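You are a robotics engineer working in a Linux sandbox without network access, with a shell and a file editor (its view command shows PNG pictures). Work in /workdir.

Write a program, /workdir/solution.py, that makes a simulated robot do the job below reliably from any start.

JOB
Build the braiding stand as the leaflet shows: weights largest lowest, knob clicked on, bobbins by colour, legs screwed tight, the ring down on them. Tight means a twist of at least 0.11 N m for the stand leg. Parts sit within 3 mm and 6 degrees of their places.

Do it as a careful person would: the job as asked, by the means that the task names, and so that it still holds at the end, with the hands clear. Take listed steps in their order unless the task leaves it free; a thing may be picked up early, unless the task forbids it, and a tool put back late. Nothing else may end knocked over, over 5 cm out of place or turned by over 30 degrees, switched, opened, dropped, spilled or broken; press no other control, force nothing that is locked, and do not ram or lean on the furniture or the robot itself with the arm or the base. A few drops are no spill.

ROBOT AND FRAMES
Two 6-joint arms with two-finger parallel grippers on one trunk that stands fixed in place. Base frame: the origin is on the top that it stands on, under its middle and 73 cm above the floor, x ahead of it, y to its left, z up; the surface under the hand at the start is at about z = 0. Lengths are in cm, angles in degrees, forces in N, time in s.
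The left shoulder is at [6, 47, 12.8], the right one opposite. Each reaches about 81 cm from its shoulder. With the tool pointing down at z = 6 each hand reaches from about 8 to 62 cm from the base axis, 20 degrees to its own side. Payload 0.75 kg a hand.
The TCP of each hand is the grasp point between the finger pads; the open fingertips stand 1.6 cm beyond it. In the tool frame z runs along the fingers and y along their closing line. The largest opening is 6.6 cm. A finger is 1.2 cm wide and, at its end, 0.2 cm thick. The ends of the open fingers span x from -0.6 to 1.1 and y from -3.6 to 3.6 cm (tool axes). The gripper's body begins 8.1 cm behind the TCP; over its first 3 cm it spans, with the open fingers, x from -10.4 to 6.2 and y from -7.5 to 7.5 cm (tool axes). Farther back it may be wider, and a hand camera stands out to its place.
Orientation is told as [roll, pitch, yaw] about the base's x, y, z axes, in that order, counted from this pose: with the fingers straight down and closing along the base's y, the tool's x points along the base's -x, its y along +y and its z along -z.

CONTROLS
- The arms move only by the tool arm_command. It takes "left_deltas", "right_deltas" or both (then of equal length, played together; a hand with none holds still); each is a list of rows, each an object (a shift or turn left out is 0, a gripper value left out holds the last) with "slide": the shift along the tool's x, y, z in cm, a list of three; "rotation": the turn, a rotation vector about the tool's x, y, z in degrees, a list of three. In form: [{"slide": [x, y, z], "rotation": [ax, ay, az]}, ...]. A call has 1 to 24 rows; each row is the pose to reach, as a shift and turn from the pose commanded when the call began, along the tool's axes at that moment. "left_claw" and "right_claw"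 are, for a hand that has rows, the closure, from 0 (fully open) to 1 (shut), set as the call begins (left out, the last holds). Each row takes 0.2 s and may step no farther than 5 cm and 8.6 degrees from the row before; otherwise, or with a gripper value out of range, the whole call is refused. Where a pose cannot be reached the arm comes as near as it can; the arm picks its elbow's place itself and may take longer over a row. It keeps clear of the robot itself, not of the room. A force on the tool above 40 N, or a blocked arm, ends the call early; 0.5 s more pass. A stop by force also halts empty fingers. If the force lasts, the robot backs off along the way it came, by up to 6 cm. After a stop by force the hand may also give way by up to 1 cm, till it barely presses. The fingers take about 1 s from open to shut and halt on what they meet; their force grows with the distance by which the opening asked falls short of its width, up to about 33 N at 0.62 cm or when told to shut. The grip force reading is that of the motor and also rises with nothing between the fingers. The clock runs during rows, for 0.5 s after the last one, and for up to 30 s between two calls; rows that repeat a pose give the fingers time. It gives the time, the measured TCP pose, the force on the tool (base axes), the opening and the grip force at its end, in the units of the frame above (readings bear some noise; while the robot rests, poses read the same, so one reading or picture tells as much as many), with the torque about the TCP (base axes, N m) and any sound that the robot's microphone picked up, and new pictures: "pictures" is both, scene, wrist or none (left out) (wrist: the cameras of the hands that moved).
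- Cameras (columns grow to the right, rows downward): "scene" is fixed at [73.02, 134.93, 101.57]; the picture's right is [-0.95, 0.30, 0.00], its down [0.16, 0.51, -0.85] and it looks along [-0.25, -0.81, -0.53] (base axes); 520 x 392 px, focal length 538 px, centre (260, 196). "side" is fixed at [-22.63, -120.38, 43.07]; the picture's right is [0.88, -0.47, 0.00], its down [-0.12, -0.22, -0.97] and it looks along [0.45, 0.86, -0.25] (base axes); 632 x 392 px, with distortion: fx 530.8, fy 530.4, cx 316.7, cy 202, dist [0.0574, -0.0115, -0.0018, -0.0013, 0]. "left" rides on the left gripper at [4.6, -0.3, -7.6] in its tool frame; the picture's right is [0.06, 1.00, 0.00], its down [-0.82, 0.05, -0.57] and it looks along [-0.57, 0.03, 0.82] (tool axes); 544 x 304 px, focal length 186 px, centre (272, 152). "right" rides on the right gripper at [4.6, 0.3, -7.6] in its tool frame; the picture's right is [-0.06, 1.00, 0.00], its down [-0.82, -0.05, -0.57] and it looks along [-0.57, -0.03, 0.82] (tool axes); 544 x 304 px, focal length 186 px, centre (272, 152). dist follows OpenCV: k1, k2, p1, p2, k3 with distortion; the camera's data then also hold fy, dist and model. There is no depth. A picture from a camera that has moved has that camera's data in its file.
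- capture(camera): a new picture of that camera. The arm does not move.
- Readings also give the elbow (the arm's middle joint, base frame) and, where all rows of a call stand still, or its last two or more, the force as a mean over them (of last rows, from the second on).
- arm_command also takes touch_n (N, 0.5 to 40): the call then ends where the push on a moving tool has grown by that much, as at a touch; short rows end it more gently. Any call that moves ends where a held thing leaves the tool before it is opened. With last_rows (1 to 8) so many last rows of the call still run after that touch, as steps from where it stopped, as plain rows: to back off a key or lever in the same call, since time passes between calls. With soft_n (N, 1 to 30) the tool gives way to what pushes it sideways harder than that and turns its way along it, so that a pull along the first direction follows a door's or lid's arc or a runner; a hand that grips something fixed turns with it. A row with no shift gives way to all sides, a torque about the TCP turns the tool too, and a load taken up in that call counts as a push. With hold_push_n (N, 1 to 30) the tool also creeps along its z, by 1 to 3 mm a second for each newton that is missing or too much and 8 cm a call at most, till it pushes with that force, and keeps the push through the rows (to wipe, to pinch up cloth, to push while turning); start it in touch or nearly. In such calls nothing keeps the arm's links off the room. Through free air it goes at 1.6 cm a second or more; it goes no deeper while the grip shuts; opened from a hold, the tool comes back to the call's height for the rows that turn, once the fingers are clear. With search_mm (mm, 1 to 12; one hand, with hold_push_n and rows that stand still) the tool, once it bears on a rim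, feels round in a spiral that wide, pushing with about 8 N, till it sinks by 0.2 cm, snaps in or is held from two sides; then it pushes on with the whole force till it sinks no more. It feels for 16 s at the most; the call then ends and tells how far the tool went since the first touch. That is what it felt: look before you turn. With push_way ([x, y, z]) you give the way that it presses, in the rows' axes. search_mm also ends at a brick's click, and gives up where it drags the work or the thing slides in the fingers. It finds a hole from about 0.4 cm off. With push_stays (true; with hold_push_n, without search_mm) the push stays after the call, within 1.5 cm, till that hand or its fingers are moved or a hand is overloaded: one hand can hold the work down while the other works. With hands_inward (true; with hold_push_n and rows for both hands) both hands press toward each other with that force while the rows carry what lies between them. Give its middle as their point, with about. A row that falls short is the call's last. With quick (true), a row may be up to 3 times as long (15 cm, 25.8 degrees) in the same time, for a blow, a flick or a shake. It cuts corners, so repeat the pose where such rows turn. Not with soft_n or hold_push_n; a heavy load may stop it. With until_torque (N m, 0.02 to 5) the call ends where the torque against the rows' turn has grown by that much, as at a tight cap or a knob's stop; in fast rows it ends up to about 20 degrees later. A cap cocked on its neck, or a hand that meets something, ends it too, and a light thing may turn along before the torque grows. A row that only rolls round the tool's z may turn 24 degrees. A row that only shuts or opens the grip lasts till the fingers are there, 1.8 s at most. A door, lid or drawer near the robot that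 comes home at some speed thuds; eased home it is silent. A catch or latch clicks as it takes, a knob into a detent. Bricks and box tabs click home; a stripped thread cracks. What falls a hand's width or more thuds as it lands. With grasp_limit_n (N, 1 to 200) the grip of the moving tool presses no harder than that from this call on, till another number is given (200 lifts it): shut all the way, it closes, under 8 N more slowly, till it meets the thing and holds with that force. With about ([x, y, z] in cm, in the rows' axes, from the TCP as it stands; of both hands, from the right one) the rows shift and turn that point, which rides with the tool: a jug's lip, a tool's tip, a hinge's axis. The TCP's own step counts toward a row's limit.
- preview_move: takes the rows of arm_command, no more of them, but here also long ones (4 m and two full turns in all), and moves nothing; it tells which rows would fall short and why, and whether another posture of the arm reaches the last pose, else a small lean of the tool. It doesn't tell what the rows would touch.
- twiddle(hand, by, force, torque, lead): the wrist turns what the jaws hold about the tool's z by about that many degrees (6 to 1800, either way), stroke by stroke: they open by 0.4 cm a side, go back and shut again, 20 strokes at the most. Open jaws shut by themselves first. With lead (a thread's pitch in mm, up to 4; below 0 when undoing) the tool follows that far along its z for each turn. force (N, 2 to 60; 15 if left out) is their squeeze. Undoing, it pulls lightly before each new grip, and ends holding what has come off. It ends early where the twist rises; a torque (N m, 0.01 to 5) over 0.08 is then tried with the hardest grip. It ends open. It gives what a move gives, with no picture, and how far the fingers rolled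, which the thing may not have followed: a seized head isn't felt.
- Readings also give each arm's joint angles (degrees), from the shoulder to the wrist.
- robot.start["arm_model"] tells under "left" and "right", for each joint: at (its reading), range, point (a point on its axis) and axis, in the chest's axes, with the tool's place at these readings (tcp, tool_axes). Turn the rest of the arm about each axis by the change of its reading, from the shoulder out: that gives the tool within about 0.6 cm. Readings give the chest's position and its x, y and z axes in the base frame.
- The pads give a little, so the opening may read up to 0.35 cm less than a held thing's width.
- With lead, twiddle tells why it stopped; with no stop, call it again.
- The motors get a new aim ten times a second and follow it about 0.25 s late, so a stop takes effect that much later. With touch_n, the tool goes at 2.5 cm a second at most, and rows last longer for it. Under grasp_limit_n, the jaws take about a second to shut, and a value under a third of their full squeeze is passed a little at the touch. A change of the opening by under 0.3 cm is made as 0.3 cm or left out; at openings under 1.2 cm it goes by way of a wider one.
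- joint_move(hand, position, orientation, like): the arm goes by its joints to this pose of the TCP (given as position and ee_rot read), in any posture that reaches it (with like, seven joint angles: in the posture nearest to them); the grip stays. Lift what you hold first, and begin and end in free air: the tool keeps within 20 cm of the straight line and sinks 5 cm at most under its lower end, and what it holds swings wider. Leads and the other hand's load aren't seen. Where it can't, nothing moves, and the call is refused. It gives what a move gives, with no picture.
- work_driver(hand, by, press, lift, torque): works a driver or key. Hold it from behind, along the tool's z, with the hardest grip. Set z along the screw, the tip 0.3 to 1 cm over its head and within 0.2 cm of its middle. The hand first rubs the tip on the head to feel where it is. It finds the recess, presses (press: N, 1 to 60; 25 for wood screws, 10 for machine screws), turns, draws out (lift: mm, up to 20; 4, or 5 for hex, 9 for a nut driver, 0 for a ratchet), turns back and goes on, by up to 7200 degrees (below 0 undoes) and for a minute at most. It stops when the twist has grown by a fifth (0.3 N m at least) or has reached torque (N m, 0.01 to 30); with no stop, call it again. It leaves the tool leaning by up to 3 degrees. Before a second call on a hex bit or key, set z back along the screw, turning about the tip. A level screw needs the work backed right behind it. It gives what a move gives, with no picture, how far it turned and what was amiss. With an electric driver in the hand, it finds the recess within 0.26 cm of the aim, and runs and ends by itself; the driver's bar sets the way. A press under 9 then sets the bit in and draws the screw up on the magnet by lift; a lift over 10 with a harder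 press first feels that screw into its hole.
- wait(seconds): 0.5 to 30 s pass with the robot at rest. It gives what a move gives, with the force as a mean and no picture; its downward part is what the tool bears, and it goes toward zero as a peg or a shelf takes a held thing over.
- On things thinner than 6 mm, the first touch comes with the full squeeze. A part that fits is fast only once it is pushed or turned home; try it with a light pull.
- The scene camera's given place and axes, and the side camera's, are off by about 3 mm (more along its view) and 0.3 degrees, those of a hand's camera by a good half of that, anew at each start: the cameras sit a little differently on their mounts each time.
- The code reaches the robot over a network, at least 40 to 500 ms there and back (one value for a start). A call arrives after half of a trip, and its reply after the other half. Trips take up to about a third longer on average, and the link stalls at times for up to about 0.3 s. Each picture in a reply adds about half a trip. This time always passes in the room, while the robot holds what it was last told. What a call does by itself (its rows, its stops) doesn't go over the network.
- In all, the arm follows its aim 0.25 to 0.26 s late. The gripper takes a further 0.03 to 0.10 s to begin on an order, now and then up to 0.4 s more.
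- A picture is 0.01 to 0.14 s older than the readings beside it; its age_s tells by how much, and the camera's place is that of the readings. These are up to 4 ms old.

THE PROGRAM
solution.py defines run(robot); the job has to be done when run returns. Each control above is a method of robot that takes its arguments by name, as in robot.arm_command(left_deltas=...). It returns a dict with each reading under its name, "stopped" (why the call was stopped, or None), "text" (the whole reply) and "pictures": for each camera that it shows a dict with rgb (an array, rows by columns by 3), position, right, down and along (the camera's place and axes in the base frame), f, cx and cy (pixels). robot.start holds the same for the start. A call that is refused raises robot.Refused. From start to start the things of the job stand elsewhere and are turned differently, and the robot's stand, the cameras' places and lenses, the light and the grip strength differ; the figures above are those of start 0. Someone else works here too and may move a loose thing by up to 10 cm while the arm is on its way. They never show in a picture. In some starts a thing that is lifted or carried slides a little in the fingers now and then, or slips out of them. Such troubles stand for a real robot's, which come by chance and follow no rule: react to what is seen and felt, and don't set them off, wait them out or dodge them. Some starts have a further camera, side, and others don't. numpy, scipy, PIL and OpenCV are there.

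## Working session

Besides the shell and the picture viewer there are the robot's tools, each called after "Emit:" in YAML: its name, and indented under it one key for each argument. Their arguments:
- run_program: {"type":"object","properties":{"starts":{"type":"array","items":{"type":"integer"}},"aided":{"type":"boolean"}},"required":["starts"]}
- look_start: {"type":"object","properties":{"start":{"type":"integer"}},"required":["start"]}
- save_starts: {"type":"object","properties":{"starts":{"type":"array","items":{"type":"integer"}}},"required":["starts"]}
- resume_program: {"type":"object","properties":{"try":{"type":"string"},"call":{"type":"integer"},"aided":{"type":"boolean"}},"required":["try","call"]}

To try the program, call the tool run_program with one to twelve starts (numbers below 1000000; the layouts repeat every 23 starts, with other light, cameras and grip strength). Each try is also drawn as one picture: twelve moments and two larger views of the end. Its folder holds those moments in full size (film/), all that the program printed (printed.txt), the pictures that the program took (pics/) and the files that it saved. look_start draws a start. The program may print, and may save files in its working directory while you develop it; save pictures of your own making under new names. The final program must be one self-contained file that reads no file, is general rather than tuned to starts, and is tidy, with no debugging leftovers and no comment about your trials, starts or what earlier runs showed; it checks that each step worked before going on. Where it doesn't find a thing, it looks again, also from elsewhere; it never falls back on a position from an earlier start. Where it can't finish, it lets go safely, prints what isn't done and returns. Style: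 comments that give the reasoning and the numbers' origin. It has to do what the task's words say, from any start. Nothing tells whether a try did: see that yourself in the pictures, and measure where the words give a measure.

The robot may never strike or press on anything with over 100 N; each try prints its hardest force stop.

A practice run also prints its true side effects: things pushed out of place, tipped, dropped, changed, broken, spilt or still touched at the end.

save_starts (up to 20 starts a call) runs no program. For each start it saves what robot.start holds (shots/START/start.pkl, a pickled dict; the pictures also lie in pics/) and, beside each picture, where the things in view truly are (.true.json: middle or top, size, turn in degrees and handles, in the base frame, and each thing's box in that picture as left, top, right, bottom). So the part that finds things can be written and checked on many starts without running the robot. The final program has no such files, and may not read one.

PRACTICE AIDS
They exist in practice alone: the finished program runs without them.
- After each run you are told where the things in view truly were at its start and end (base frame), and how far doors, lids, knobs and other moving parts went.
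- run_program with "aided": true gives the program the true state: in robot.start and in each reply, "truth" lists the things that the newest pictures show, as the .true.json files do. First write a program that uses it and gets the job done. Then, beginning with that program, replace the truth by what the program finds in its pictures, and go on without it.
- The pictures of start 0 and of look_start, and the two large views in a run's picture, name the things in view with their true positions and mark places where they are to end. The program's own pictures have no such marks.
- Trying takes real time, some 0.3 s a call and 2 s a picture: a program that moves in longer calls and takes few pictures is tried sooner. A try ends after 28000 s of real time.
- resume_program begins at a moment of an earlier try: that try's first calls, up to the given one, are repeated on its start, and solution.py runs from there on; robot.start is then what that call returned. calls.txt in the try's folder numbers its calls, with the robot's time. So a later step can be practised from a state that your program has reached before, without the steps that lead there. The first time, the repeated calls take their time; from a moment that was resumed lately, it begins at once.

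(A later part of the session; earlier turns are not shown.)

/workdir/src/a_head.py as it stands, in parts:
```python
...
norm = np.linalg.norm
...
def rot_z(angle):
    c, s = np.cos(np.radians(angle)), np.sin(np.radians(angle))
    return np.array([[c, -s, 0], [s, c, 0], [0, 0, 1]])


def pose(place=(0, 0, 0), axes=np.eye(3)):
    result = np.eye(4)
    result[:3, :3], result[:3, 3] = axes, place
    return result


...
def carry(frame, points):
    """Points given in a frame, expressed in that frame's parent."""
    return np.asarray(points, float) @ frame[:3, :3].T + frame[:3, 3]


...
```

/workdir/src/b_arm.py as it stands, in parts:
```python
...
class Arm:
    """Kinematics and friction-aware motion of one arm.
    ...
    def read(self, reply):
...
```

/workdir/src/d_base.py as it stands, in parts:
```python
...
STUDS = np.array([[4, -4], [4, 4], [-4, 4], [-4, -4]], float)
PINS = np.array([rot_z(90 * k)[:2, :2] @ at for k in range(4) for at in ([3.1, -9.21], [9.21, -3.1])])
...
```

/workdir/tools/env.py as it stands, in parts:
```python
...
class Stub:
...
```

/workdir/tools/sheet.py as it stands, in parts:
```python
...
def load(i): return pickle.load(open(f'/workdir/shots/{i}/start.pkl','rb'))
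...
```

View /workdir/view/a.png

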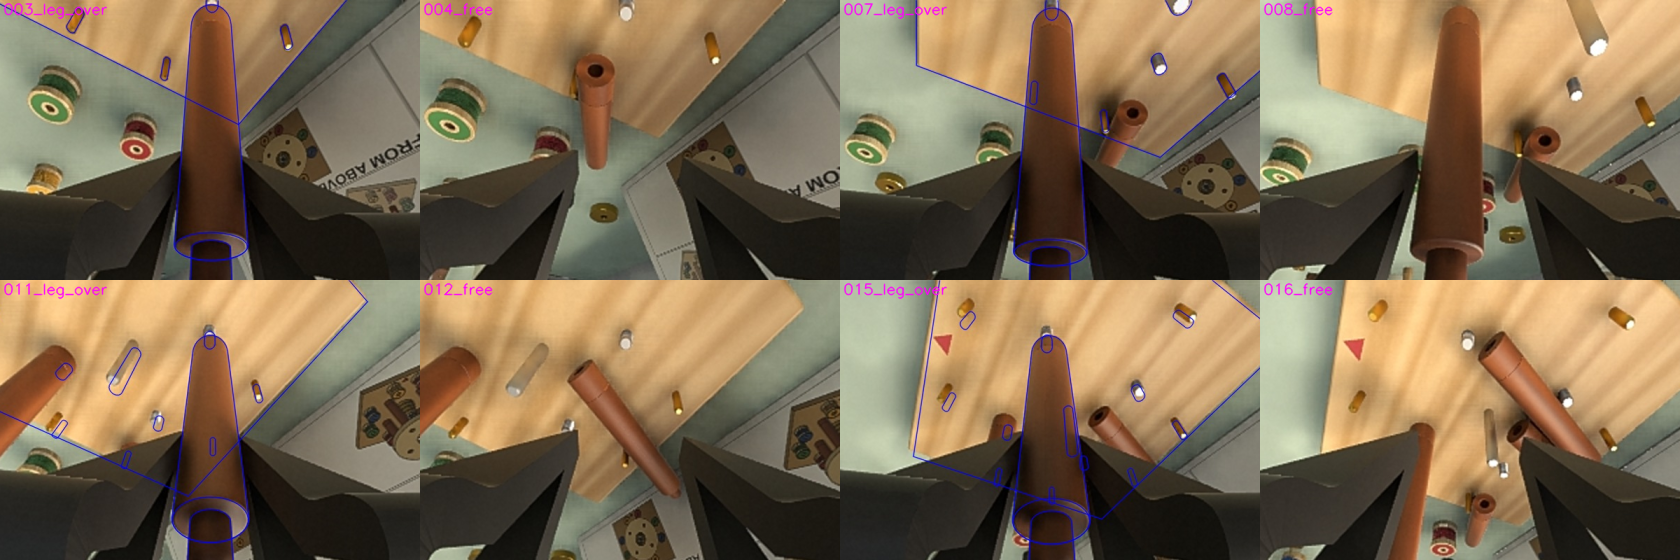

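```bash
cd /workdir
cat > tools/t12.py <<'E'
exec(open('/workdir/tools/env.py').read())
import json
def truth(i):
    T={}
    for f in glob.glob(f'/workdir/shots/{i}/pics/*.true.json'):
        for t in json.load(open(f))['things']: T[t['name'],tuple(t['centre'])]=t
    return list(T.values())
if __name__=='__main__':
  for i in range(23):
    T=truth(i); b=[t for t in T if 'base' in t['name']][0]; B=pose([*b['centre'][:2],0],rot_z(b['yaw'])); st=load(i)
    sh={s:Arm(Stub(st),s).shoulder for s in ('left','right')}
    d=lambda s,p:norm((carry(B,[*p,0])-sh[s])[:2])
    ring=[t for t in T if 'ring' in t['name']]; leg=[t for t in T if 'leg' in t['name']]
    print(i,b['centre'][:2],'rod R%.0f L%.0f'%(d('right',(0,0)),d('left',(0,0))),'studs',' '.join('%.1f/%.1f'%(d('left',s),d('right',s)) for s in STUDS),'pinsR',np.sort([round(d('right',p)) for p in PINS])[-3:],'ring',ring and ring[0]['centre'][:2],'leg',leg and (leg[0]['centre'][:2],leg[0]['yaw']),np.round(st['left_position']),np.round(st['right_position']))
E
python3 tools/t12.py
```

```text
0 [36.2, -2.0] rod R54 L58 studs 59.8/48.6 62.9/54.1 55.8/59.8 52.3/54.9 pinsR [60 63 63] ring [39.9, 26.7] leg ([19.1, 31.9], -105.0) [29.  3. 26.] [ 36. -39.  25.]
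1 [32.8, -0.6] rod R54 L55 studs 56.1/48.2 60.2/52.1 53.7/59.0 49.1/55.6 pinsR [61 61 63] ring [37.0, 28.4] leg ([20.6, 35.6], -100.0) [35.  6. 22.] [ 35. -23.  22.]
2 [35.1, -2.4] rod R53 L57 studs 56.0/58.8 51.9/54.5 59.2/47.7 62.8/52.6 pinsR [60 61 63] ring [39.7, 24.7] leg ([23.4, 30.7], -115.0) [35.  7. 22.] [ 39. -29.  24.]
3 [30.7, -0.1] rod R53 L53 studs 55.0/47.7 58.7/51.4 52.0/58.4 47.8/55.1 pinsR [60 60 63] ring [40.8, 25.9] leg ([24.1, 34.9], -109.0) [35.  3. 21.] [ 40. -37.  27.]
4 [32.5, 4.8] rod R58 L50 studs 51.2/52.9 55.4/56.5 49.1/63.5 44.3/60.3 pinsR [65 66 68] ring [31.7, 28.5] leg ([11.3, 28.2], -79.0) [34.  9. 22.] [ 29. -20.  29.]
5 [20.4, 8.6] rod R57 L41 studs 46.3/54.5 39.3/62.2 35.8/60.7 43.4/52.8 pinsR [63 66 67] ring [36.0, 32.9] leg ([21.2, 41.8], -94.0) [32. 14. 22.] [ 40. -47.  21.]
6 [34.0, -1.0] rod R54 L56 studs 57.3/48.4 61.0/52.8 54.4/59.4 50.1/55.5 pinsR [61 62 63] ring [40.5, 24.4] leg ([20.7, 37.6], -74.0) [29.  2. 24.] [ 31. -28.  32.]
7 [27.4, -1.3] rod R50 L53 studs 54.8/45.4 58.2/48.5 51.4/55.7 47.4/53.0 pinsR [57 58 60] ring [40.2, 26.5] leg ([23.6, 32.6], -119.0) [35.  5. 22.] [ 39. -28.  22.]
8 [25.3, -1.6] rod R49 L52 studs 57.7/47.0 50.9/54.4 46.9/52.2 54.2/44.4 pinsR [56 58 59] ring [41.8, 22.9] leg ([27.4, 32.4], -125.0) [34. 10. 22.] [ 30. -19.  30.]
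9 [29.0, 4.0] rod R56 L49 studs 50.7/50.7 54.2/54.2 47.5/61.3 43.4/58.2 pinsR [63 63 66] ring [36.4, 31.7] leg ([16.3, 37.1], -103.0) [35.  7. 21.] [ 32. -27.  32.]
10 [35.7, 10.2] rod R64 L47 studs 48.0/59.2 52.9/62.8 47.2/69.8 41.6/66.6 pinsR [72 72 74] ring [37.4, 35.0] leg ([9.4, 32.4], -69.0) [32. 14. 25.] [ 37. -19.  22.]
11 [33.2, -0.1] rod R54 L54 studs 59.9/52.8 53.5/59.6 48.9/56.2 55.9/48.9 pinsR [61 62 64] ring [41.0, 24.0] leg ([21.0, 36.0], -74.0) [35.  4. 22.] [ 28. -22.  31.]
12 [32.7, -0.4] rod R54 L54 studs 56.4/48.2 59.8/52.7 53.0/59.2 49.0/55.3 pinsR [60 62 63] ring [41.1, 28.0] leg ([25.6, 36.7], -97.0) [34.  7. 22.] [ 37. -19.  22.]
13 [35.2, 9.2] rod R63 L48 studs 48.9/57.9 53.4/62.0 47.3/68.8 42.2/65.2 pinsR [70 71 73] ring [40.4, 36.0] leg ([10.7, 32.8], -74.0) [32. 15. 27.] [ 37. -19.  22.]
14 [32.7, 10.0] rod R63 L46 studs 47.0/57.6 51.2/61.4 44.9/68.4 40.1/64.9 pinsR [70 70 73] ring [37.4, 34.6] leg ([22.2, 43.2], -73.0) [32. 14. 22.] [ 40. -47.  21.]
15 [34.4, -1.4] rod R54 L56 studs 57.8/48.2 61.6/52.7 54.9/59.3 50.6/55.3 pinsR [60 62 63] ring [40.8, 27.6] leg ([12.7, 29.7], -93.0) [29.  2. 24.] [ 30. -29.  31.]
16 [29.0, -1.4] rod R51 L54 studs 52.4/56.3 48.1/53.6 55.3/45.9 59.1/49.1 pinsR [58 59 61] ring [41.1, 26.4] leg ([23.0, 37.8], -99.0) [29.  1. 22.] [ 42. -40.  26.]
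17 [26.4, 5.1] rod R56 L47 studs 49.3/50.6 51.8/54.5 44.5/61.4 41.5/57.9 pinsR [63 63 66] ring [40.4, 32.0] leg ([25.9, 40.8], -92.0) [31. 18. 28.] [ 33. -12.  25.]
18 [27.8, -1.8] rod R50 L53 studs 51.8/55.5 48.2/52.4 55.6/44.9 58.8/48.5 pinsR [57 58 60] ring [36.7, 23.9] leg ([15.9, 33.8], -80.0) [35.  5. 22.] [ 29. -20.  31.]
19 [36.9, -0.7] rod R56 L57 studs 58.8/50.0 62.2/55.4 55.3/61.3 51.5/56.5 pinsR [61 64 65] ring [40.1, 31.3] leg ([24.4, 33.5], -109.0) [29.  2. 22.] [ 31. -28.  30.]
20 [33.4, -2.1] rod R53 L56 studs 57.7/47.2 61.8/51.3 55.2/58.0 50.7/54.5 pinsR [60 60 62] ring [37.0, 25.7] leg ([11.1, 32.4], -69.0) [29. -0. 21.] [ 31. -29.  32.]
21 [24.4, -1.3] rod R49 L52 studs 56.6/48.0 49.0/54.7 46.9/51.1 54.8/43.9 pinsR [56 57 59] ring [37.6, 29.5] leg ([7.7, 30.7], -51.0) [35.  7. 22.] [ 37. -25.  22.]
22 [34.0, -1.0] rod R54 L56 studs 57.3/48.4 61.1/52.8 54.4/59.4 50.1/55.5 pinsR [61 62 63] ring [46.9, 26.5] leg ([16.9, 32.2], -80.0) [34.  8. 22.] [ 37. -19.  22.]
```

```bash
cd /workdir && ls && wc -l src/* exp/* tools/*
```

```text
exp
pics
runs
shots
solution.py
src
start0
tools
view
    96 src/a_head.py
   201 src/b_arm.py
   183 src/c_vision.py
    89 src/d_base.py
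    41 src/e_parts.py
  3648 exp/cal.pkl
    38 exp/dev.py
    16 exp/e1.py
    17 exp/e2.py
    19 exp/e3.py
    20 exp/e4.py
    21 exp/e5.py
    13 exp/e6.py
    23 exp/kin.py
    42 exp/lib0.py
    87 exp/vis0.py
    82 exp/x0.py
    19 exp/x1.py
    26 exp/x2.py
    21 exp/x3.py
    16 exp/x4.py
    28 exp/x5.py
    25 tools/env.py
     2 tools/mk.sh
    35 tools/sheet.py
    10 tools/t1.py
    31 tools/t10.py
    32 tools/t11.py
    14 tools/t12.py
    38 tools/t2.py
    10 tools/t3.py
    26 tools/t4.py
    25 tools/t5.py
    11 tools/t6.py
    13 tools/t7.py
    16 tools/t8.py
     9 tools/t9.py
  5043 total
```

```bash
cd /workdir && cat src/a_head.py src/b_arm.py
```

```text
"""Builds the braiding stand with two soft, friction-bound arms.

Lengths are in cm and angles in degrees. A "pose" is a 4 x 4 matrix.
"""
import cv2
import numpy as np
from scipy.spatial.transform import Rotation

# ---------------------------------------------------------------- geometry

UP = np.array([0., 0., 1.])
TOOL_DOWN = np.diag([-1., 1., -1.])     # the tool's axes at roll = pitch = yaw = 0
norm = np.linalg.norm


def turn(vector):
    """Rotation matrix of a rotation vector."""
    return cv2.Rodrigues(np.radians(np.asarray(vector, float)))[0]


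def turn_of(matrix):
    """Rotation vector of a rotation matrix."""
    return Rotation.from_matrix(matrix).as_rotvec(degrees=True)


def rot_y(angle):
    c, s = np.cos(np.radians(angle)), np.sin(np.radians(angle))
    return np.array([[c, 0, s], [0, 1, 0], [-s, 0, c]])


def rot_z(angle):
    c, s = np.cos(np.radians(angle)), np.sin(np.radians(angle))
    return np.array([[c, -s, 0], [s, c, 0], [0, 0, 1]])


def pose(place=(0, 0, 0), axes=np.eye(3)):
    result = np.eye(4)
    result[:3, :3], result[:3, 3] = axes, place
    return result


def inverse(frame):
    return pose(-frame[:3, :3].T @ frame[:3, 3], frame[:3, :3].T)


def carry(frame, points):
    """Points given in a frame, expressed in that frame's parent."""
    return np.asarray(points, float) @ frame[:3, :3].T + frame[:3, 3]


def displaced(frame, change):
    """The frame shifted by change[:3] and turned about its own origin by change[3:]."""
    return pose(frame[:3, 3] + change[:3], turn(change[3:]) @ frame[:3, :3])


def difference(frame, reference):
    """The change that `displaced` needs to get from reference to frame."""
    return np.r_[frame[:3, 3] - reference[:3, 3], turn_of(frame[:3, :3] @ reference[:3, :3].T)]


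def raised(frame, height):
    return pose(frame[:3, 3] + height * UP, frame[:3, :3])


def tool_axes(yaw, lean=0.):
    """Fingers down, closing line level, the tips leaning toward `yaw` by `lean`."""
    return rot_z(yaw) @ rot_y(-lean) @ TOOL_DOWN


def bearing(vector):
    return np.degrees(np.arctan2(vector[1], vector[0]))


def heading(angle):
    return rot_z(angle)[:, 0]


def wrap(angle, period=360.):
    return (angle + period / 2) % period - period / 2


def lathe(profile, at=(0, 0, 0), sides=40):
    """Corners of an upright solid of revolution with the given (radius, height) profile."""
    angles = np.arange(sides) * 2 * np.pi / sides
    return np.vstack([np.c_[r * np.cos(angles), r * np.sin(angles), np.full(sides, z)]
                      for r, z in profile]) + at


def box(xs, ys, zs):
    return np.array([[x, y, z] for x in xs for y in ys for z in zs], float)


class Failure(Exception):
    """A step did not work; the message says which."""


# ---------------------------------------------------------------- the arm

class Arm:
    """Kinematics and friction-aware motion of one arm.

    Joint vectors are (waist, shoulder, elbow, forearm roll, wrist pitch, tool roll) as the motors
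    read them. The hand truly lies elsewhere; `errors` holds what Calibration has learnt of that.
    """

    LOW = np.array([-170, -100, 19, -100, 12, -168])    # inside the joint ranges, and clear of the
    HIGH = np.array([170, 67, 165, 100, 122, 168])      # stretched elbow and the straight wrist
    # Half the band in which an aim can move without its joint following, from slow ramps.
    FRICTION = np.array([.12, .6, .4, .13, .28, .06])

    def __init__(self, robot, side):
        self.robot, self.side = robot, side
        self.mirror = np.array([1, 1, 1, 1, 1, 1] if side == 'right' else [-1, 1, 1, -1, 1, -1])
        model = robot.start['arm_model'][side]
        points = np.array(model['point'])
        self.shoulder = points[1] + robot.start['chest position']
        upper = points[3] - points[1]
        self.upper = norm(upper)
        self.forearm = norm(points[5] - points[3])
        self.hand = norm(model['tcp'] - points[5])
        # The elbow is offset, so the upper arm leans by this much at a shoulder reading of zero.
        outward = heading(model['at'][0] * self.mirror[0])
        self.crook = np.degrees(np.arctan2(upper @ outward, upper[2])) - model['at'][1]
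        self.errors = np.zeros(15)
        self.read(robot.start)
        self.mount = inverse(self.read_pose) @ camera_pose(robot.start['pictures'][side])
        self.aim = self.q.copy()
        self.aim_known = True
        # Middle (as aim - reading) and half width of each joint's friction band, with covariances.
        self.bands = np.c_[np.zeros(6), self.FRICTION]
        self.band_spread = np.array([np.diag([.3, .3 * half]) ** 2 for half in self.FRICTION])

    def chain(self, q):
        """The tool's pose for these joint angles, and its derivative by them."""
        waist = rot_z(q[0])
        forearm = waist @ rot_y(q[1] + q[2])
        rolled = forearm @ rot_z(q[3])
        axes = rolled @ rot_y(q[4]) @ rot_z(q[5])
        elbow = self.shoulder + self.upper * (waist @ rot_y(q[1] + self.crook))[:, 2]
        wrist = elbow + self.forearm * forearm[:, 2]
        tcp = wrist + self.hand * axes[:, 2]
        spin = np.array([UP, waist[:, 1], waist[:, 1], forearm[:, 2], rolled[:, 1], axes[:, 2]])
        lever = tcp - np.array([self.shoulder, self.shoulder, elbow, wrist, wrist, wrist])
        return pose(tcp, axes), np.vstack([np.radians(np.cross(spin, lever)).T, spin.T])

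    def angles(self, tool):
        """Elbow-up joint angles for a pose; beyond reach, those of the stretched arm."""
        span = tool[:3, 3] - self.hand * tool[:3, 2] - self.shoulder
        a, b = self.upper, self.forearm
        bend = np.arccos(np.clip((span @ span - a * a - b * b) / (2 * a * b), -1, 1))
        lean = (np.arctan2(norm(span[:2]), span[2])
                - np.arctan2(b * np.sin(bend), a + b * np.cos(bend)))
        q = [bearing(span), np.degrees(lean) - self.crook, np.degrees(bend) + self.crook]
        rest = (rot_z(q[0]) @ rot_y(q[1] + q[2])).T @ tool[:3, :3]
        return np.array(q + [bearing(rest[:, 2]), np.degrees(np.arccos(np.clip(rest[2, 2], -1, 1))),
                             bearing([-rest[2, 0], rest[2, 1]])])

    def joint_errors(self, q, errors):
        """True minus read joint angles: an offset each, and sag that grows with the lever."""
        lever = -self.chain(q)[1][2]
        return errors[:6] + lever * np.array([0, errors[6], errors[7], 0, errors[8], 0])

    def tool(self, q=None, errors=None):
        """Where the tool truly is at these readings."""
        q = self.q if q is None else q
        errors = self.errors if errors is None else errors
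        return self.chain(q + self.joint_errors(q, errors))[0]

    def lens(self, errors=None):
        """The camera's true pose in the tool's frame."""
        return displaced(self.mount, (self.errors if errors is None else errors)[9:])

    def readings_for(self, tool):
        """The readings at which the tool truly has this pose."""
        q = self.angles(tool)
        return q - self.joint_errors(q, self.errors)

    def margin(self, tool):
        """Degrees left to the nearest joint limit at this pose; below zero it is out of reach."""
        q = self.readings_for(tool)
        return min((q - self.LOW).min(), (self.HIGH - q).min())

    def refined(self, q, read_pose):
        """Joint readings (rounded to 0.1 degree) sharpened by a finer reading of the pose."""
        at, jacobian = self.chain(q)
        weight = 1 / np.array([.012, .012, .012, .04, .04, .04])
        rows = np.vstack([jacobian * weight[:, None], np.eye(6) / .04])
        wanted = np.r_[difference(read_pose, at) * weight, np.zeros(6)]
        return q + np.linalg.lstsq(rows, wanted, rcond=None)[0]

    def read(self, reply):
        side = self.side
        axes = Rotation.from_euler('xyz', reply[side + '_ee_rot'], degrees=True).as_matrix()
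        self.read_pose = pose(reply[side + '_position'], axes @ TOOL_DOWN)
        joints = np.delete(reply[side + '_joint angles'], 2) * self.mirror
        self.q = self.refined(joints, self.read_pose)
        self.width = reply[side + '_grip_width']
        self.force = np.array(reply[side + '_contact_force'])
        self.reply = reply

    def send(self, aims, **options):
        """Plays a list of joint aims, one a row, in as many calls as that takes."""
        for first in range(0, len(aims), 24):
            back = inverse(self.chain(self.aim)[0])
            batch = aims[first:first + 24]
            steps = [back @ self.chain(q)[0] for q in batch]
            rows = [{'slide': s[:3, 3].tolist(), 'rotation': turn_of(s[:3, :3]).tolist()}
                    for s in steps]
            self.read(self.robot.arm_command(**{self.side + '_deltas': rows}, **options))
            self.aim = batch[-1].copy()
            if self.reply['stopped']:       # the robot then takes the measured pose as its aim
                self.aim, self.aim_known = self.q.copy(), False
                if not options:
                    raise Failure(f"the {self.side} arm was stopped: {self.reply['stopped']}")
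                return

    def follow(self, path, learn=True):
        """Moves through a list of joint readings.

        Each aim leads its reading by the friction in the direction of travel, so all joints set
        off together and the tool keeps to the path. Joints that stay rest mid-band.
        """
        start, aims = self.q.copy(), []
        way = np.zeros(6)
        for before, q in zip([start] + path[:-1], path):
            way = np.where(abs(q - before) > .02, np.sign(q - before), way)
            aims.append(q + self.bands[:, 0] + way * self.bands[:, 1])
        self.send(aims)
        # The arm's weight shifts the bands as it moves, by about a degree in 50 cm.
        travelled = norm(difference(self.chain(self.q)[0], self.chain(start)[0])[:3])
        self.band_spread[:, 0, 0] += (.02 * travelled) ** 2
        if learn:
            self.learn_bands(start, way)

    def learn_bands(self, start, way, dithered=()):
        """Where a joint came to rest in free air tells where its friction band now lies."""
        self.band_spread[:, 0, 0] += .07 ** 2
        for k, moved in enumerate(self.q - start):
            if k in dithered or abs(moved) > .2:
                edge = 0 if k in dithered else way[k] if way[k] else np.sign(moved) / 2
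                row, spread = np.array([1, edge]), self.band_spread[k]
                gain = spread @ row / (row @ spread @ row + .15 ** 2)
                self.bands[k] += gain * (self.aim[k] - self.q[k] - row @ self.bands[k])
                spread -= np.outer(gain, row @ spread)

    def dither(self, change):
        """Shakes forearm roll and wrist pitch to rest at changed readings.

        From rest these joints stick and then jump by half a degree. A dying shake lands within
        0.15 degrees instead, and mid-band, where they stay put while the shoulder moves.
        """
        start, wrist = self.q.copy(), np.array([0, 0, 0, 1, 1, 0])
        middle = start + np.r_[0, 0, 0, change, 0] + self.bands[:, 0]
        self.send([middle + wrist * swing for swing in (1.2, 1.2, -.9, -.9, .6, .6, -.35, -.35, 0)])
        self.learn_bands(start, np.zeros(6), (3, 4))

    def guess_aim(self):
        """After a call that moved the aim by itself, it lies somewhere in the friction band."""
        self.aim, self.aim_known = self.q + self.bands[:, 0], False

    def renew_aim(self):
        """In free air, joint_move gives the arm an aim that is known again."""
        if not self.aim_known:
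            self.aim = self.q + self.bands[:, 0]
            at = self.chain(self.aim)[0]
            angles = Rotation.from_matrix(at[:3, :3] @ TOOL_DOWN).as_euler('xyz', degrees=True)
            self.read(self.robot.joint_move(hand=self.side, position=at[:3, 3].tolist(),
                                            orientation=angles.tolist(),
                                            like=self.reply[self.side + '_joint angles']))
            self.aim_known = True

    def glide(self, route, pace=3.5, learn=True):
        """Follows route(t), a true tool pose for t from 0 to 1, easing in and out."""
        probes = [route(t) for t in np.linspace(0, 1, 9)]
        steps = np.array([difference(b, a) for a, b in zip(probes, probes[1:])])
        # A row may step 5 cm and 8.6 degrees; the easing's peak speed is pi / 2 of its mean.
        rows = 8 * max(norm(steps[:, :3], axis=1).max() / pace, norm(steps[:, 3:], axis=1).max() / 7)
        count = int(rows * np.pi / 2) + 1
        times = (1 - np.cos(np.pi * np.arange(1, count + 1) / count)) / 2
        self.follow([self.readings_for(route(t)) for t in times], learn)

    def straight(self, goal, pace=2., learn=True):
        start = self.tool()
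        change = difference(goal, start)
        self.glide(lambda t: displaced(start, change * t), pace, learn)

    def grip(self, width):
        """Opens or shuts to a width; zero squeezes with the full force."""
        rows = 3 + int(abs(self.width - width) * .8)
        self.send([self.aim] * rows, **{self.side + '_claw': 1 - min(width, OPEN) / OPEN})

    def look(self):
        picture = self.robot.capture(camera=self.side)['pictures'][self.side]
        self.q = self.refined(self.q, camera_pose(picture) @ inverse(self.mount))
        return View(picture, self)
```

```bash
cd /workdir && cat src/c_vision.py src/d_base.py src/e_parts.py
```

```text
# ---------------------------------------------------------------- seeing

OPEN = 6.6      # the fingers' largest opening
TIP = 1.6       # the fingertips beyond the TCP

# Directions in log colour. Ratios of channels hardly change with shade or exposure.
BRIGHT = np.ones(3) / 3
REDDER = np.array([1., -1., 0.])    # wood against the green table
WARMER = np.array([1., 0., -1.])    # brass against wood, wood against steel
ANY = np.zeros(3)                   # any change, where the background is not known


def camera_pose(picture):
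    axes = np.c_[picture['right'], picture['down'], picture['along']]
    return pose(picture['position'], Rotation.from_matrix(axes).as_matrix())


def finger_solids(width):
    """Blade and knuckle of both fingers in the tool's frame, traced in the hand's own pictures."""
    blade = np.vstack([box((-.65, .65), (0, .25), (TIP + .1,)), box((-1.75, 1.75), (2.3,), (-3.5,)),
                       box((-2.2, 2.8), (.25,), (-5,)), box((-2,), (.3, 2.6), (-7,))])
    knuckle = box((1, 2.9), (.25, 2.7), (-5.05, -7))
    return [(solid + [0, width / 2, 0]) * [1, sign, 1] for solid in (blade, knuckle) for sign in (-1, 1)]


class Piece:
    """A convex solid, or a flat mark on one, whose outline a picture should show.

    `colour` is the direction in log colour that is higher inside than outside, by `least` or more;
    without it the piece only hides others. `trust` weighs its edge points.
    """

    def __init__(self, corners, colour=None, least=.08, trust=1., layer=0):
        self.corners, self.colour, self.least, self.trust = corners, colour, least, trust
        self.layer = layer      # -1: lies under all else, 0: ordered by distance, 1: a mark on top
        self.middle = corners.mean(0)


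class View:
    """A hand camera's picture, with the arm's readings at that moment."""

    def __init__(self, picture, arm):
        self.arm, self.q, self.width = arm, arm.q.copy(), arm.width
        self.rgb, self.focal = picture['rgb'], picture['f']
        self.centre = np.array([picture['cx'], picture['cy']]) - .5
        self.log = np.log(self.rgb.astype(np.float32) + 10)     # the offset tames noise in the dark
        self.hidden = np.zeros(self.rgb.shape[:2], np.uint8)
        for solid in finger_solids(arm.width):
            self.paint(self.hidden, carry(inverse(arm.lens()), solid), 4)

    @property
    def camera(self):
        return self.arm.tool(self.q) @ self.arm.lens()

    def pixels(self, points):
        """Pixel places of points in the camera's frame."""
        return points[..., :2] / np.maximum(points[..., 2:], .3) * self.focal + self.centre

    def paint(self, mask, corners, margin):
        """Marks a convex solid, given in the camera's frame, in a mask."""
        corners = corners[corners[:, 2] > .5]
        if len(corners) > 2:
            hull = cv2.convexHull(self.pixels(corners).clip(-5e3, 5e3).round().astype(np.int32))
            cv2.fillConvexPoly(mask, hull, 1)
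            cv2.polylines(mask, [hull], True, 1, 2 * margin)

    def shows(self, pixels, hidden=None):
        """Which of these pixels lie in the picture and clear of the fingers."""
        hidden = self.hidden if hidden is None else hidden
        at = pixels.round().astype(int)
        inside = ((at > 1) & (at < np.array(hidden.shape[::-1]) - 2)).all(-1)
        inside[inside] = hidden[at[inside][:, 1], at[inside][:, 0]] == 0
        return inside

    def sample(self, pixels):
        """Log colours at a two-dimensional array of pixel places."""
        return cv2.remap(self.log, pixels.astype(np.float32), None, cv2.INTER_LINEAR,
                         borderMode=cv2.BORDER_REPLICATE)

    def outline(self, frame, corners, gap):
        """Points `gap` pixels apart on a convex solid's outline, and the outward normals there."""
        seen = carry(frame, corners)
        corners, seen = corners[seen[:, 2] > .5], seen[seen[:, 2] > .5]
        if len(corners) < 3:
            return np.zeros((0, 3)), np.zeros((0, 2))
        pixels = self.pixels(seen)
        a = cv2.convexHull(pixels.astype(np.float32), returnPoints=False)[:, 0]
        b = np.roll(a, -1)
        sides = pixels[b] - pixels[a]
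        lengths = norm(sides, axis=1) + 1e-9
        ends = np.r_[0, np.cumsum(lengths)]
        along = np.arange(gap / 2, ends[-1], gap)
        k = np.searchsorted(ends, along) - 1
        t = (along - ends[k]) / lengths[k]
        t = t * seen[a[k], 2] / (t * seen[a[k], 2] + (1 - t) * seen[b[k], 2])   # undo perspective
        points = corners[a[k]] + (corners[b[k]] - corners[a[k]]) * t[:, None]
        return points, np.c_[sides[k, 1], -sides[k, 0]] / lengths[k, None]

    def edges(self, pixels, normals, colours, reach):
        """Offset along each normal of the best colour step within reach, and that step's size."""
        offsets = np.arange(-reach - 3, reach + 3.01, .5)
        line = pixels[:, None] + normals[:, None] * offsets[None, :, None]
        aside = .8 * np.c_[-normals[:, 1], normals[:, 0]][:, None]
        profile = (self.sample(line + aside) + self.sample(line - aside)) / 2
        taps = np.arange(-6, 7) * .5
        kernel = -taps * np.exp(-(taps / .9) ** 2 / 2)
        step = cv2.filter2D(profile, -1, kernel[None] / kernel[kernel > 0].sum())[:, 5:-5]
        step = np.where(colours.any(1)[:, None], (step * colours[:, None]).sum(2), norm(step, axis=2))
        offsets = offsets[6:-6]
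        left, mid, right = step[:, :-2], step[:, 1:-1], step[:, 2:]
        score = np.where((mid > left) & (mid >= right), mid * np.exp(-.7 * (offsets / reach) ** 2), 0)
        best = np.arange(len(pixels)), score.argmax(1)
        a, b, c = left[best], mid[best], right[best]
        peak = offsets[best[1]] + (.25 * (a - c) / np.minimum(a - 2 * b + c, -1e-6)).clip(-.5, .5)
        return peak, np.where(score[best] > 0, b, 0)

    def match(self, frame, pieces, reach, hidden):
        """Pairs the pieces' visible outline points with edges of the picture."""
        hidden, found = hidden.copy(), []
        order = sorted(range(len(pieces)),
                       key=lambda k: (-pieces[k].layer, norm(carry(frame, pieces[k].middle))))
        for k in order:
            piece = pieces[k]
            if piece.colour is not None:
                points, normals = self.outline(frame, piece.corners, 2.)
                keep = self.shows(self.pixels(carry(frame, points)), hidden)
                found.append((points[keep], normals[keep], np.full(keep.sum(), k)))
            if piece.layer == 0:
                self.paint(hidden, carry(frame, piece.corners), 2)
        points, normals, which = (np.concatenate(column) for column in zip(*found))
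        pixels = self.pixels(carry(frame, points))
        if not len(points):
            return points, normals, pixels, which, np.zeros(0)
        colours = np.array([np.zeros(3) if p.colour is None else p.colour for p in pieces])
        offsets, steps = self.edges(pixels, normals, colours[which], reach)
        trust = np.array([p.trust for p in pieces])[which]
        trust[steps < np.array([p.least for p in pieces])[which]] = 0
        return points, normals, pixels + normals * offsets[:, None], which, trust

    def fit(self, pieces, guess, spread, reaches, hidden=None, start=None):
        """Moves a model, from a guess in the camera's frame, till its outlines lie on edges.

        `spread` is the guess's covariance; `reaches` are the search distances in pixels, round by
        round. Neighbouring edge points share their errors, so each counts as good to only 0.8 px.
        """
        hidden = self.hidden if hidden is None else hidden
        prior, frame = np.linalg.inv(spread), guess if start is None else start
        for reach in reaches:
            points, normals, targets, which, trust = self.match(frame, pieces, reach, hidden)
            scale = max(.8, reach * .3)
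            for _ in range(3):
                seen = carry(frame, points)
                miss = ((targets - self.pixels(seen)) * normals).sum(1)
                depth = seen[:, 2:]
                slope = self.focal / depth * np.c_[normals, -(normals * seen[:, :2]).sum(1) / depth[:, 0]]
                rows = np.c_[slope, np.radians(np.cross(seen - frame[:3, 3], slope))]
                weight = trust / (1 + (miss / scale) ** 2) ** 2 / scale ** 2
                information = rows.T @ (rows * weight[:, None]) + prior
                pull = rows.T @ (miss * weight) - prior @ difference(frame, guess)
                frame = displaced(frame, np.linalg.solve(information, pull))
        return Fit(frame, np.linalg.inv(information), which, (trust > 0) & (abs(miss) < 1.2))


class Fit:
    """A model's pose in the camera's frame, and how well the picture bears it out."""

    def __init__(self, frame, spread, which, good):
        self.frame, self.spread, self.which, self.good = frame, spread, which, good
        self.count = int(good.sum())

    def share(self, pieces=None):
        """The part of the (chosen) pieces' visible outline that lies on an edge."""
        good = self.good if pieces is None else self.good[np.isin(self.which, pieces)]
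        return good.sum() / (len(good) + 4)


def spread_in(axes, shift, tilt):
    """Covariance of a pose whose errors along and about the given axes have these sizes."""
    root = np.zeros((6, 6))
    root[:3, :3], root[3:, 3:] = axes * shift, axes * tilt
    return root @ root.T


# ---------------------------------------------------------------- the base as a calibration target

# Sizes of the kit, measured in the hand cameras' pictures. The base's frame has its origin on the
# table under the rod, and the red triangle on its -y side.
BOARD, BOARD_TOP = 11.5, 2.2
ROD_TOP, PIN_TOP, STUD_TOP = 8.2, 4.4, 3.6
STUDS = np.array([[4, -4], [4, 4], [-4, 4], [-4, -4]], float)
PINS = np.array([rot_z(90 * k)[:2, :2] @ at for k in range(4) for at in ([3.1, -9.21], [9.21, -3.1])])
PIN_COLOURS = ['yellow', 'blue', 'green', 'red'] * 2    # the leaflet, anticlockwise from the triangle


def peg(radius, top, at):
    return lathe([(radius, BOARD_TOP), (radius, top - .1), (radius - .1, top)], (*at, 0), 16)


BASE_PIECES = (
    [Piece(np.vstack([box((-r, r), (-r, r), zs) for r, zs in
                      ((BOARD - .2, (0, BOARD_TOP)), (BOARD, (.2, BOARD_TOP - .2)))]),
           REDDER, .06, trust=.5, layer=-1)]
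    + [Piece(peg(.39, ROD_TOP, (0, 0)), -.5 * WARMER - .6 * BRIGHT)]
    + [Piece(peg(.25, PIN_TOP, at), .6 * WARMER - .5 * BRIGHT, .1) for at in PINS]
    + [Piece(peg(.37, STUD_TOP, at), -WARMER) for at in STUDS])


class Calibration:
    """A Kalman filter for both arms' reading errors and the base's place, fed by views of the base.

    The state holds the 15 errors of each arm (6 joint offsets, 3 sags, 6 for the camera's mount),
    then x, y and yaw of the base.
    """

    ARM_DOUBT = np.r_[[2.5] * 6, [.7] * 3, [.2] * 3, [.2] * 3]      # as the robot's data sheet has it
    ARM_DRIFT = np.r_[[.01] * 6, np.zeros(9)]
    VIEW_NOISE = np.diag(np.r_[[.03] * 3, [.08] * 3] ** 2)          # what the error model leaves over

    def __init__(self, arms):
        self.slots = {arm: slice(15 * k, 15 * k + 15) for k, arm in enumerate(arms)}
        self.state = np.zeros(33)
        self.spread = np.diag(np.r_[self.ARM_DOUBT, self.ARM_DOUBT, 1, 1, 1] ** 2)
        for arm, slot in self.slots.items():
            arm.errors = self.state[slot]       # a view into the state, so the arms stay up to date

    @property
    def base(self):
        return self.base_pose(self.state)

    @staticmethod
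    def base_pose(state):
        return pose((state[30], state[31], 0), rot_z(state[32]))

    def set_base(self, place, doubt):
        """Starts afresh from a rough (x, y, yaw) that is good to about `doubt` cm."""
        self.state[30:] = place
        self.spread[30:], self.spread[:, 30:] = 0, 0
        self.spread[30:, 30:] = np.diag([doubt, doubt, 3 * doubt]) ** 2

    def seen_from(self, view, state):
        errors = state[self.slots[view.arm]]
        return inverse(view.arm.tool(view.q, errors) @ view.arm.lens(errors)) @ self.base_pose(state)

    def slopes(self, function):
        """A pose that depends on the state, and its derivative by the state."""
        now = function(self.state)
        return now, np.array([difference(function(self.state + step), now) / .01
                              for step in .01 * np.eye(33)]).T

    def observe(self, view, covers=(), hidden=None):
        """Fits the base in a view and learns from it; returns None if the picture does not agree."""
        guess, slopes = self.slopes(lambda state: self.seen_from(view, state))
        expected = slopes @ self.spread @ slopes.T + self.VIEW_NOISE
        pieces = BASE_PIECES + list(covers)
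        # Search as far as the base's corners can be off. Thin pegs only help once the board is near.
        doubt = np.sqrt(np.trace(expected[:3, :3])) + .2 * np.sqrt(np.trace(expected[3:, 3:]))
        reach = 2 * doubt * view.focal / norm(guess[:3, 3])
        rough = [r for r in (30, 30, 20, 20, 14, 10) if r < 1.5 * reach]
        start = view.fit(pieces[:1] + list(covers), guess, expected, rough, hidden).frame if rough else guess
        fit = view.fit(pieces, guess, expected, (6, 4, 3, 2, 2), hidden, start)
        if fit.count < 60 or fit.share() < .55:
            return None
        gain = self.spread @ slopes.T @ np.linalg.inv(expected)
        change = gain @ difference(fit.frame, guess)
        self.state += change
        self.spread += gain @ (fit.spread - expected) @ gain.T
        # Linearising over a large correction is off by some 5 % of it; that much is left open.
        drift = np.r_[self.ARM_DRIFT, self.ARM_DRIFT, .005, .005, .01]
        self.spread = (self.spread + self.spread.T) / 2 + np.diag((.05 * change) ** 2 + drift ** 2)
        return fit


# ---------------------------------------------------------------- the loose parts

class Kind:
    """What one sort of part looks like. Its frame has the origin in the middle of its underside."""

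    def __init__(self, name, radius, height, pieces, hold):
        self.name, self.radius, self.height, self.pieces = name, radius, height, pieces
        self.hold = hold        # the TCP's height over the underside when it is gripped


def disc(radius, bottom, top, bevel=.06):
    return lathe([(radius - bevel, bottom), (radius, bottom + bevel), (radius, top - bevel),
                  (radius - bevel, top)])


def mark(radius, height, colour, least, at=(0, 0), trust=1.):
    return Piece(lathe([(radius, height)], (*at, 0)), colour, least, trust, layer=1)


def weight(name, diameter):
    pieces = [Piece(disc(diameter / 2, 0, 1.2), ANY, .1), mark(diameter / 2 - .04, 1.2, ANY, .1, trust=.3),
              mark(.475, 1.2, -BRIGHT, .1)]
    return Kind(name + ' weight', diameter / 2, 1.2, pieces, 1.85)


def bobbin(name, label):
    pieces = [Piece(disc(1.7, 2.78, 3.6), ANY, .1), Piece(disc(1.5, .9, 2.78)), Piece(disc(1.7, 0, .7), ANY, .1),
              mark(1.66, 3.6, ANY, .1, trust=.3), mark(1.43, 3.6, label, .1), mark(.68, 3.6, -label, .1),
              mark(.34, 3.6, -BRIGHT, .15)]
    return Kind(name + ' bobbin', 1.7, 3.6, pieces, 3.)


WEIGHTS = [weight('largest', 4.8), weight('large', 4.1), weight('small', 3.4), weight('smallest', 2.7)]
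KNOB = Kind('knob', 1.1, 2.2, [Piece(lathe([(1.1, 0), (1.1, 1.6), (.95, 2), (.6, 2.2)]), -BRIGHT, .15)], 2.)
BOBBINS = {colour: bobbin(colour, label) for colour, label in
           dict(yellow=WARMER, red=REDDER, green=-REDDER, blue=-WARMER).items()}
LEG = Kind('leg', 1.1, 14.5, [Piece(disc(1.1, 0, 13, .03), REDDER - .3 * BRIGHT),
                              Piece(lathe([(.58, 13), (.58, 14.2), (.4, 14.5)]), ANY),
                              Piece(lathe([(1.08, 13)]), ANY, trust=.3), mark(.4, 14.5, ANY, .08)], 11.)
```

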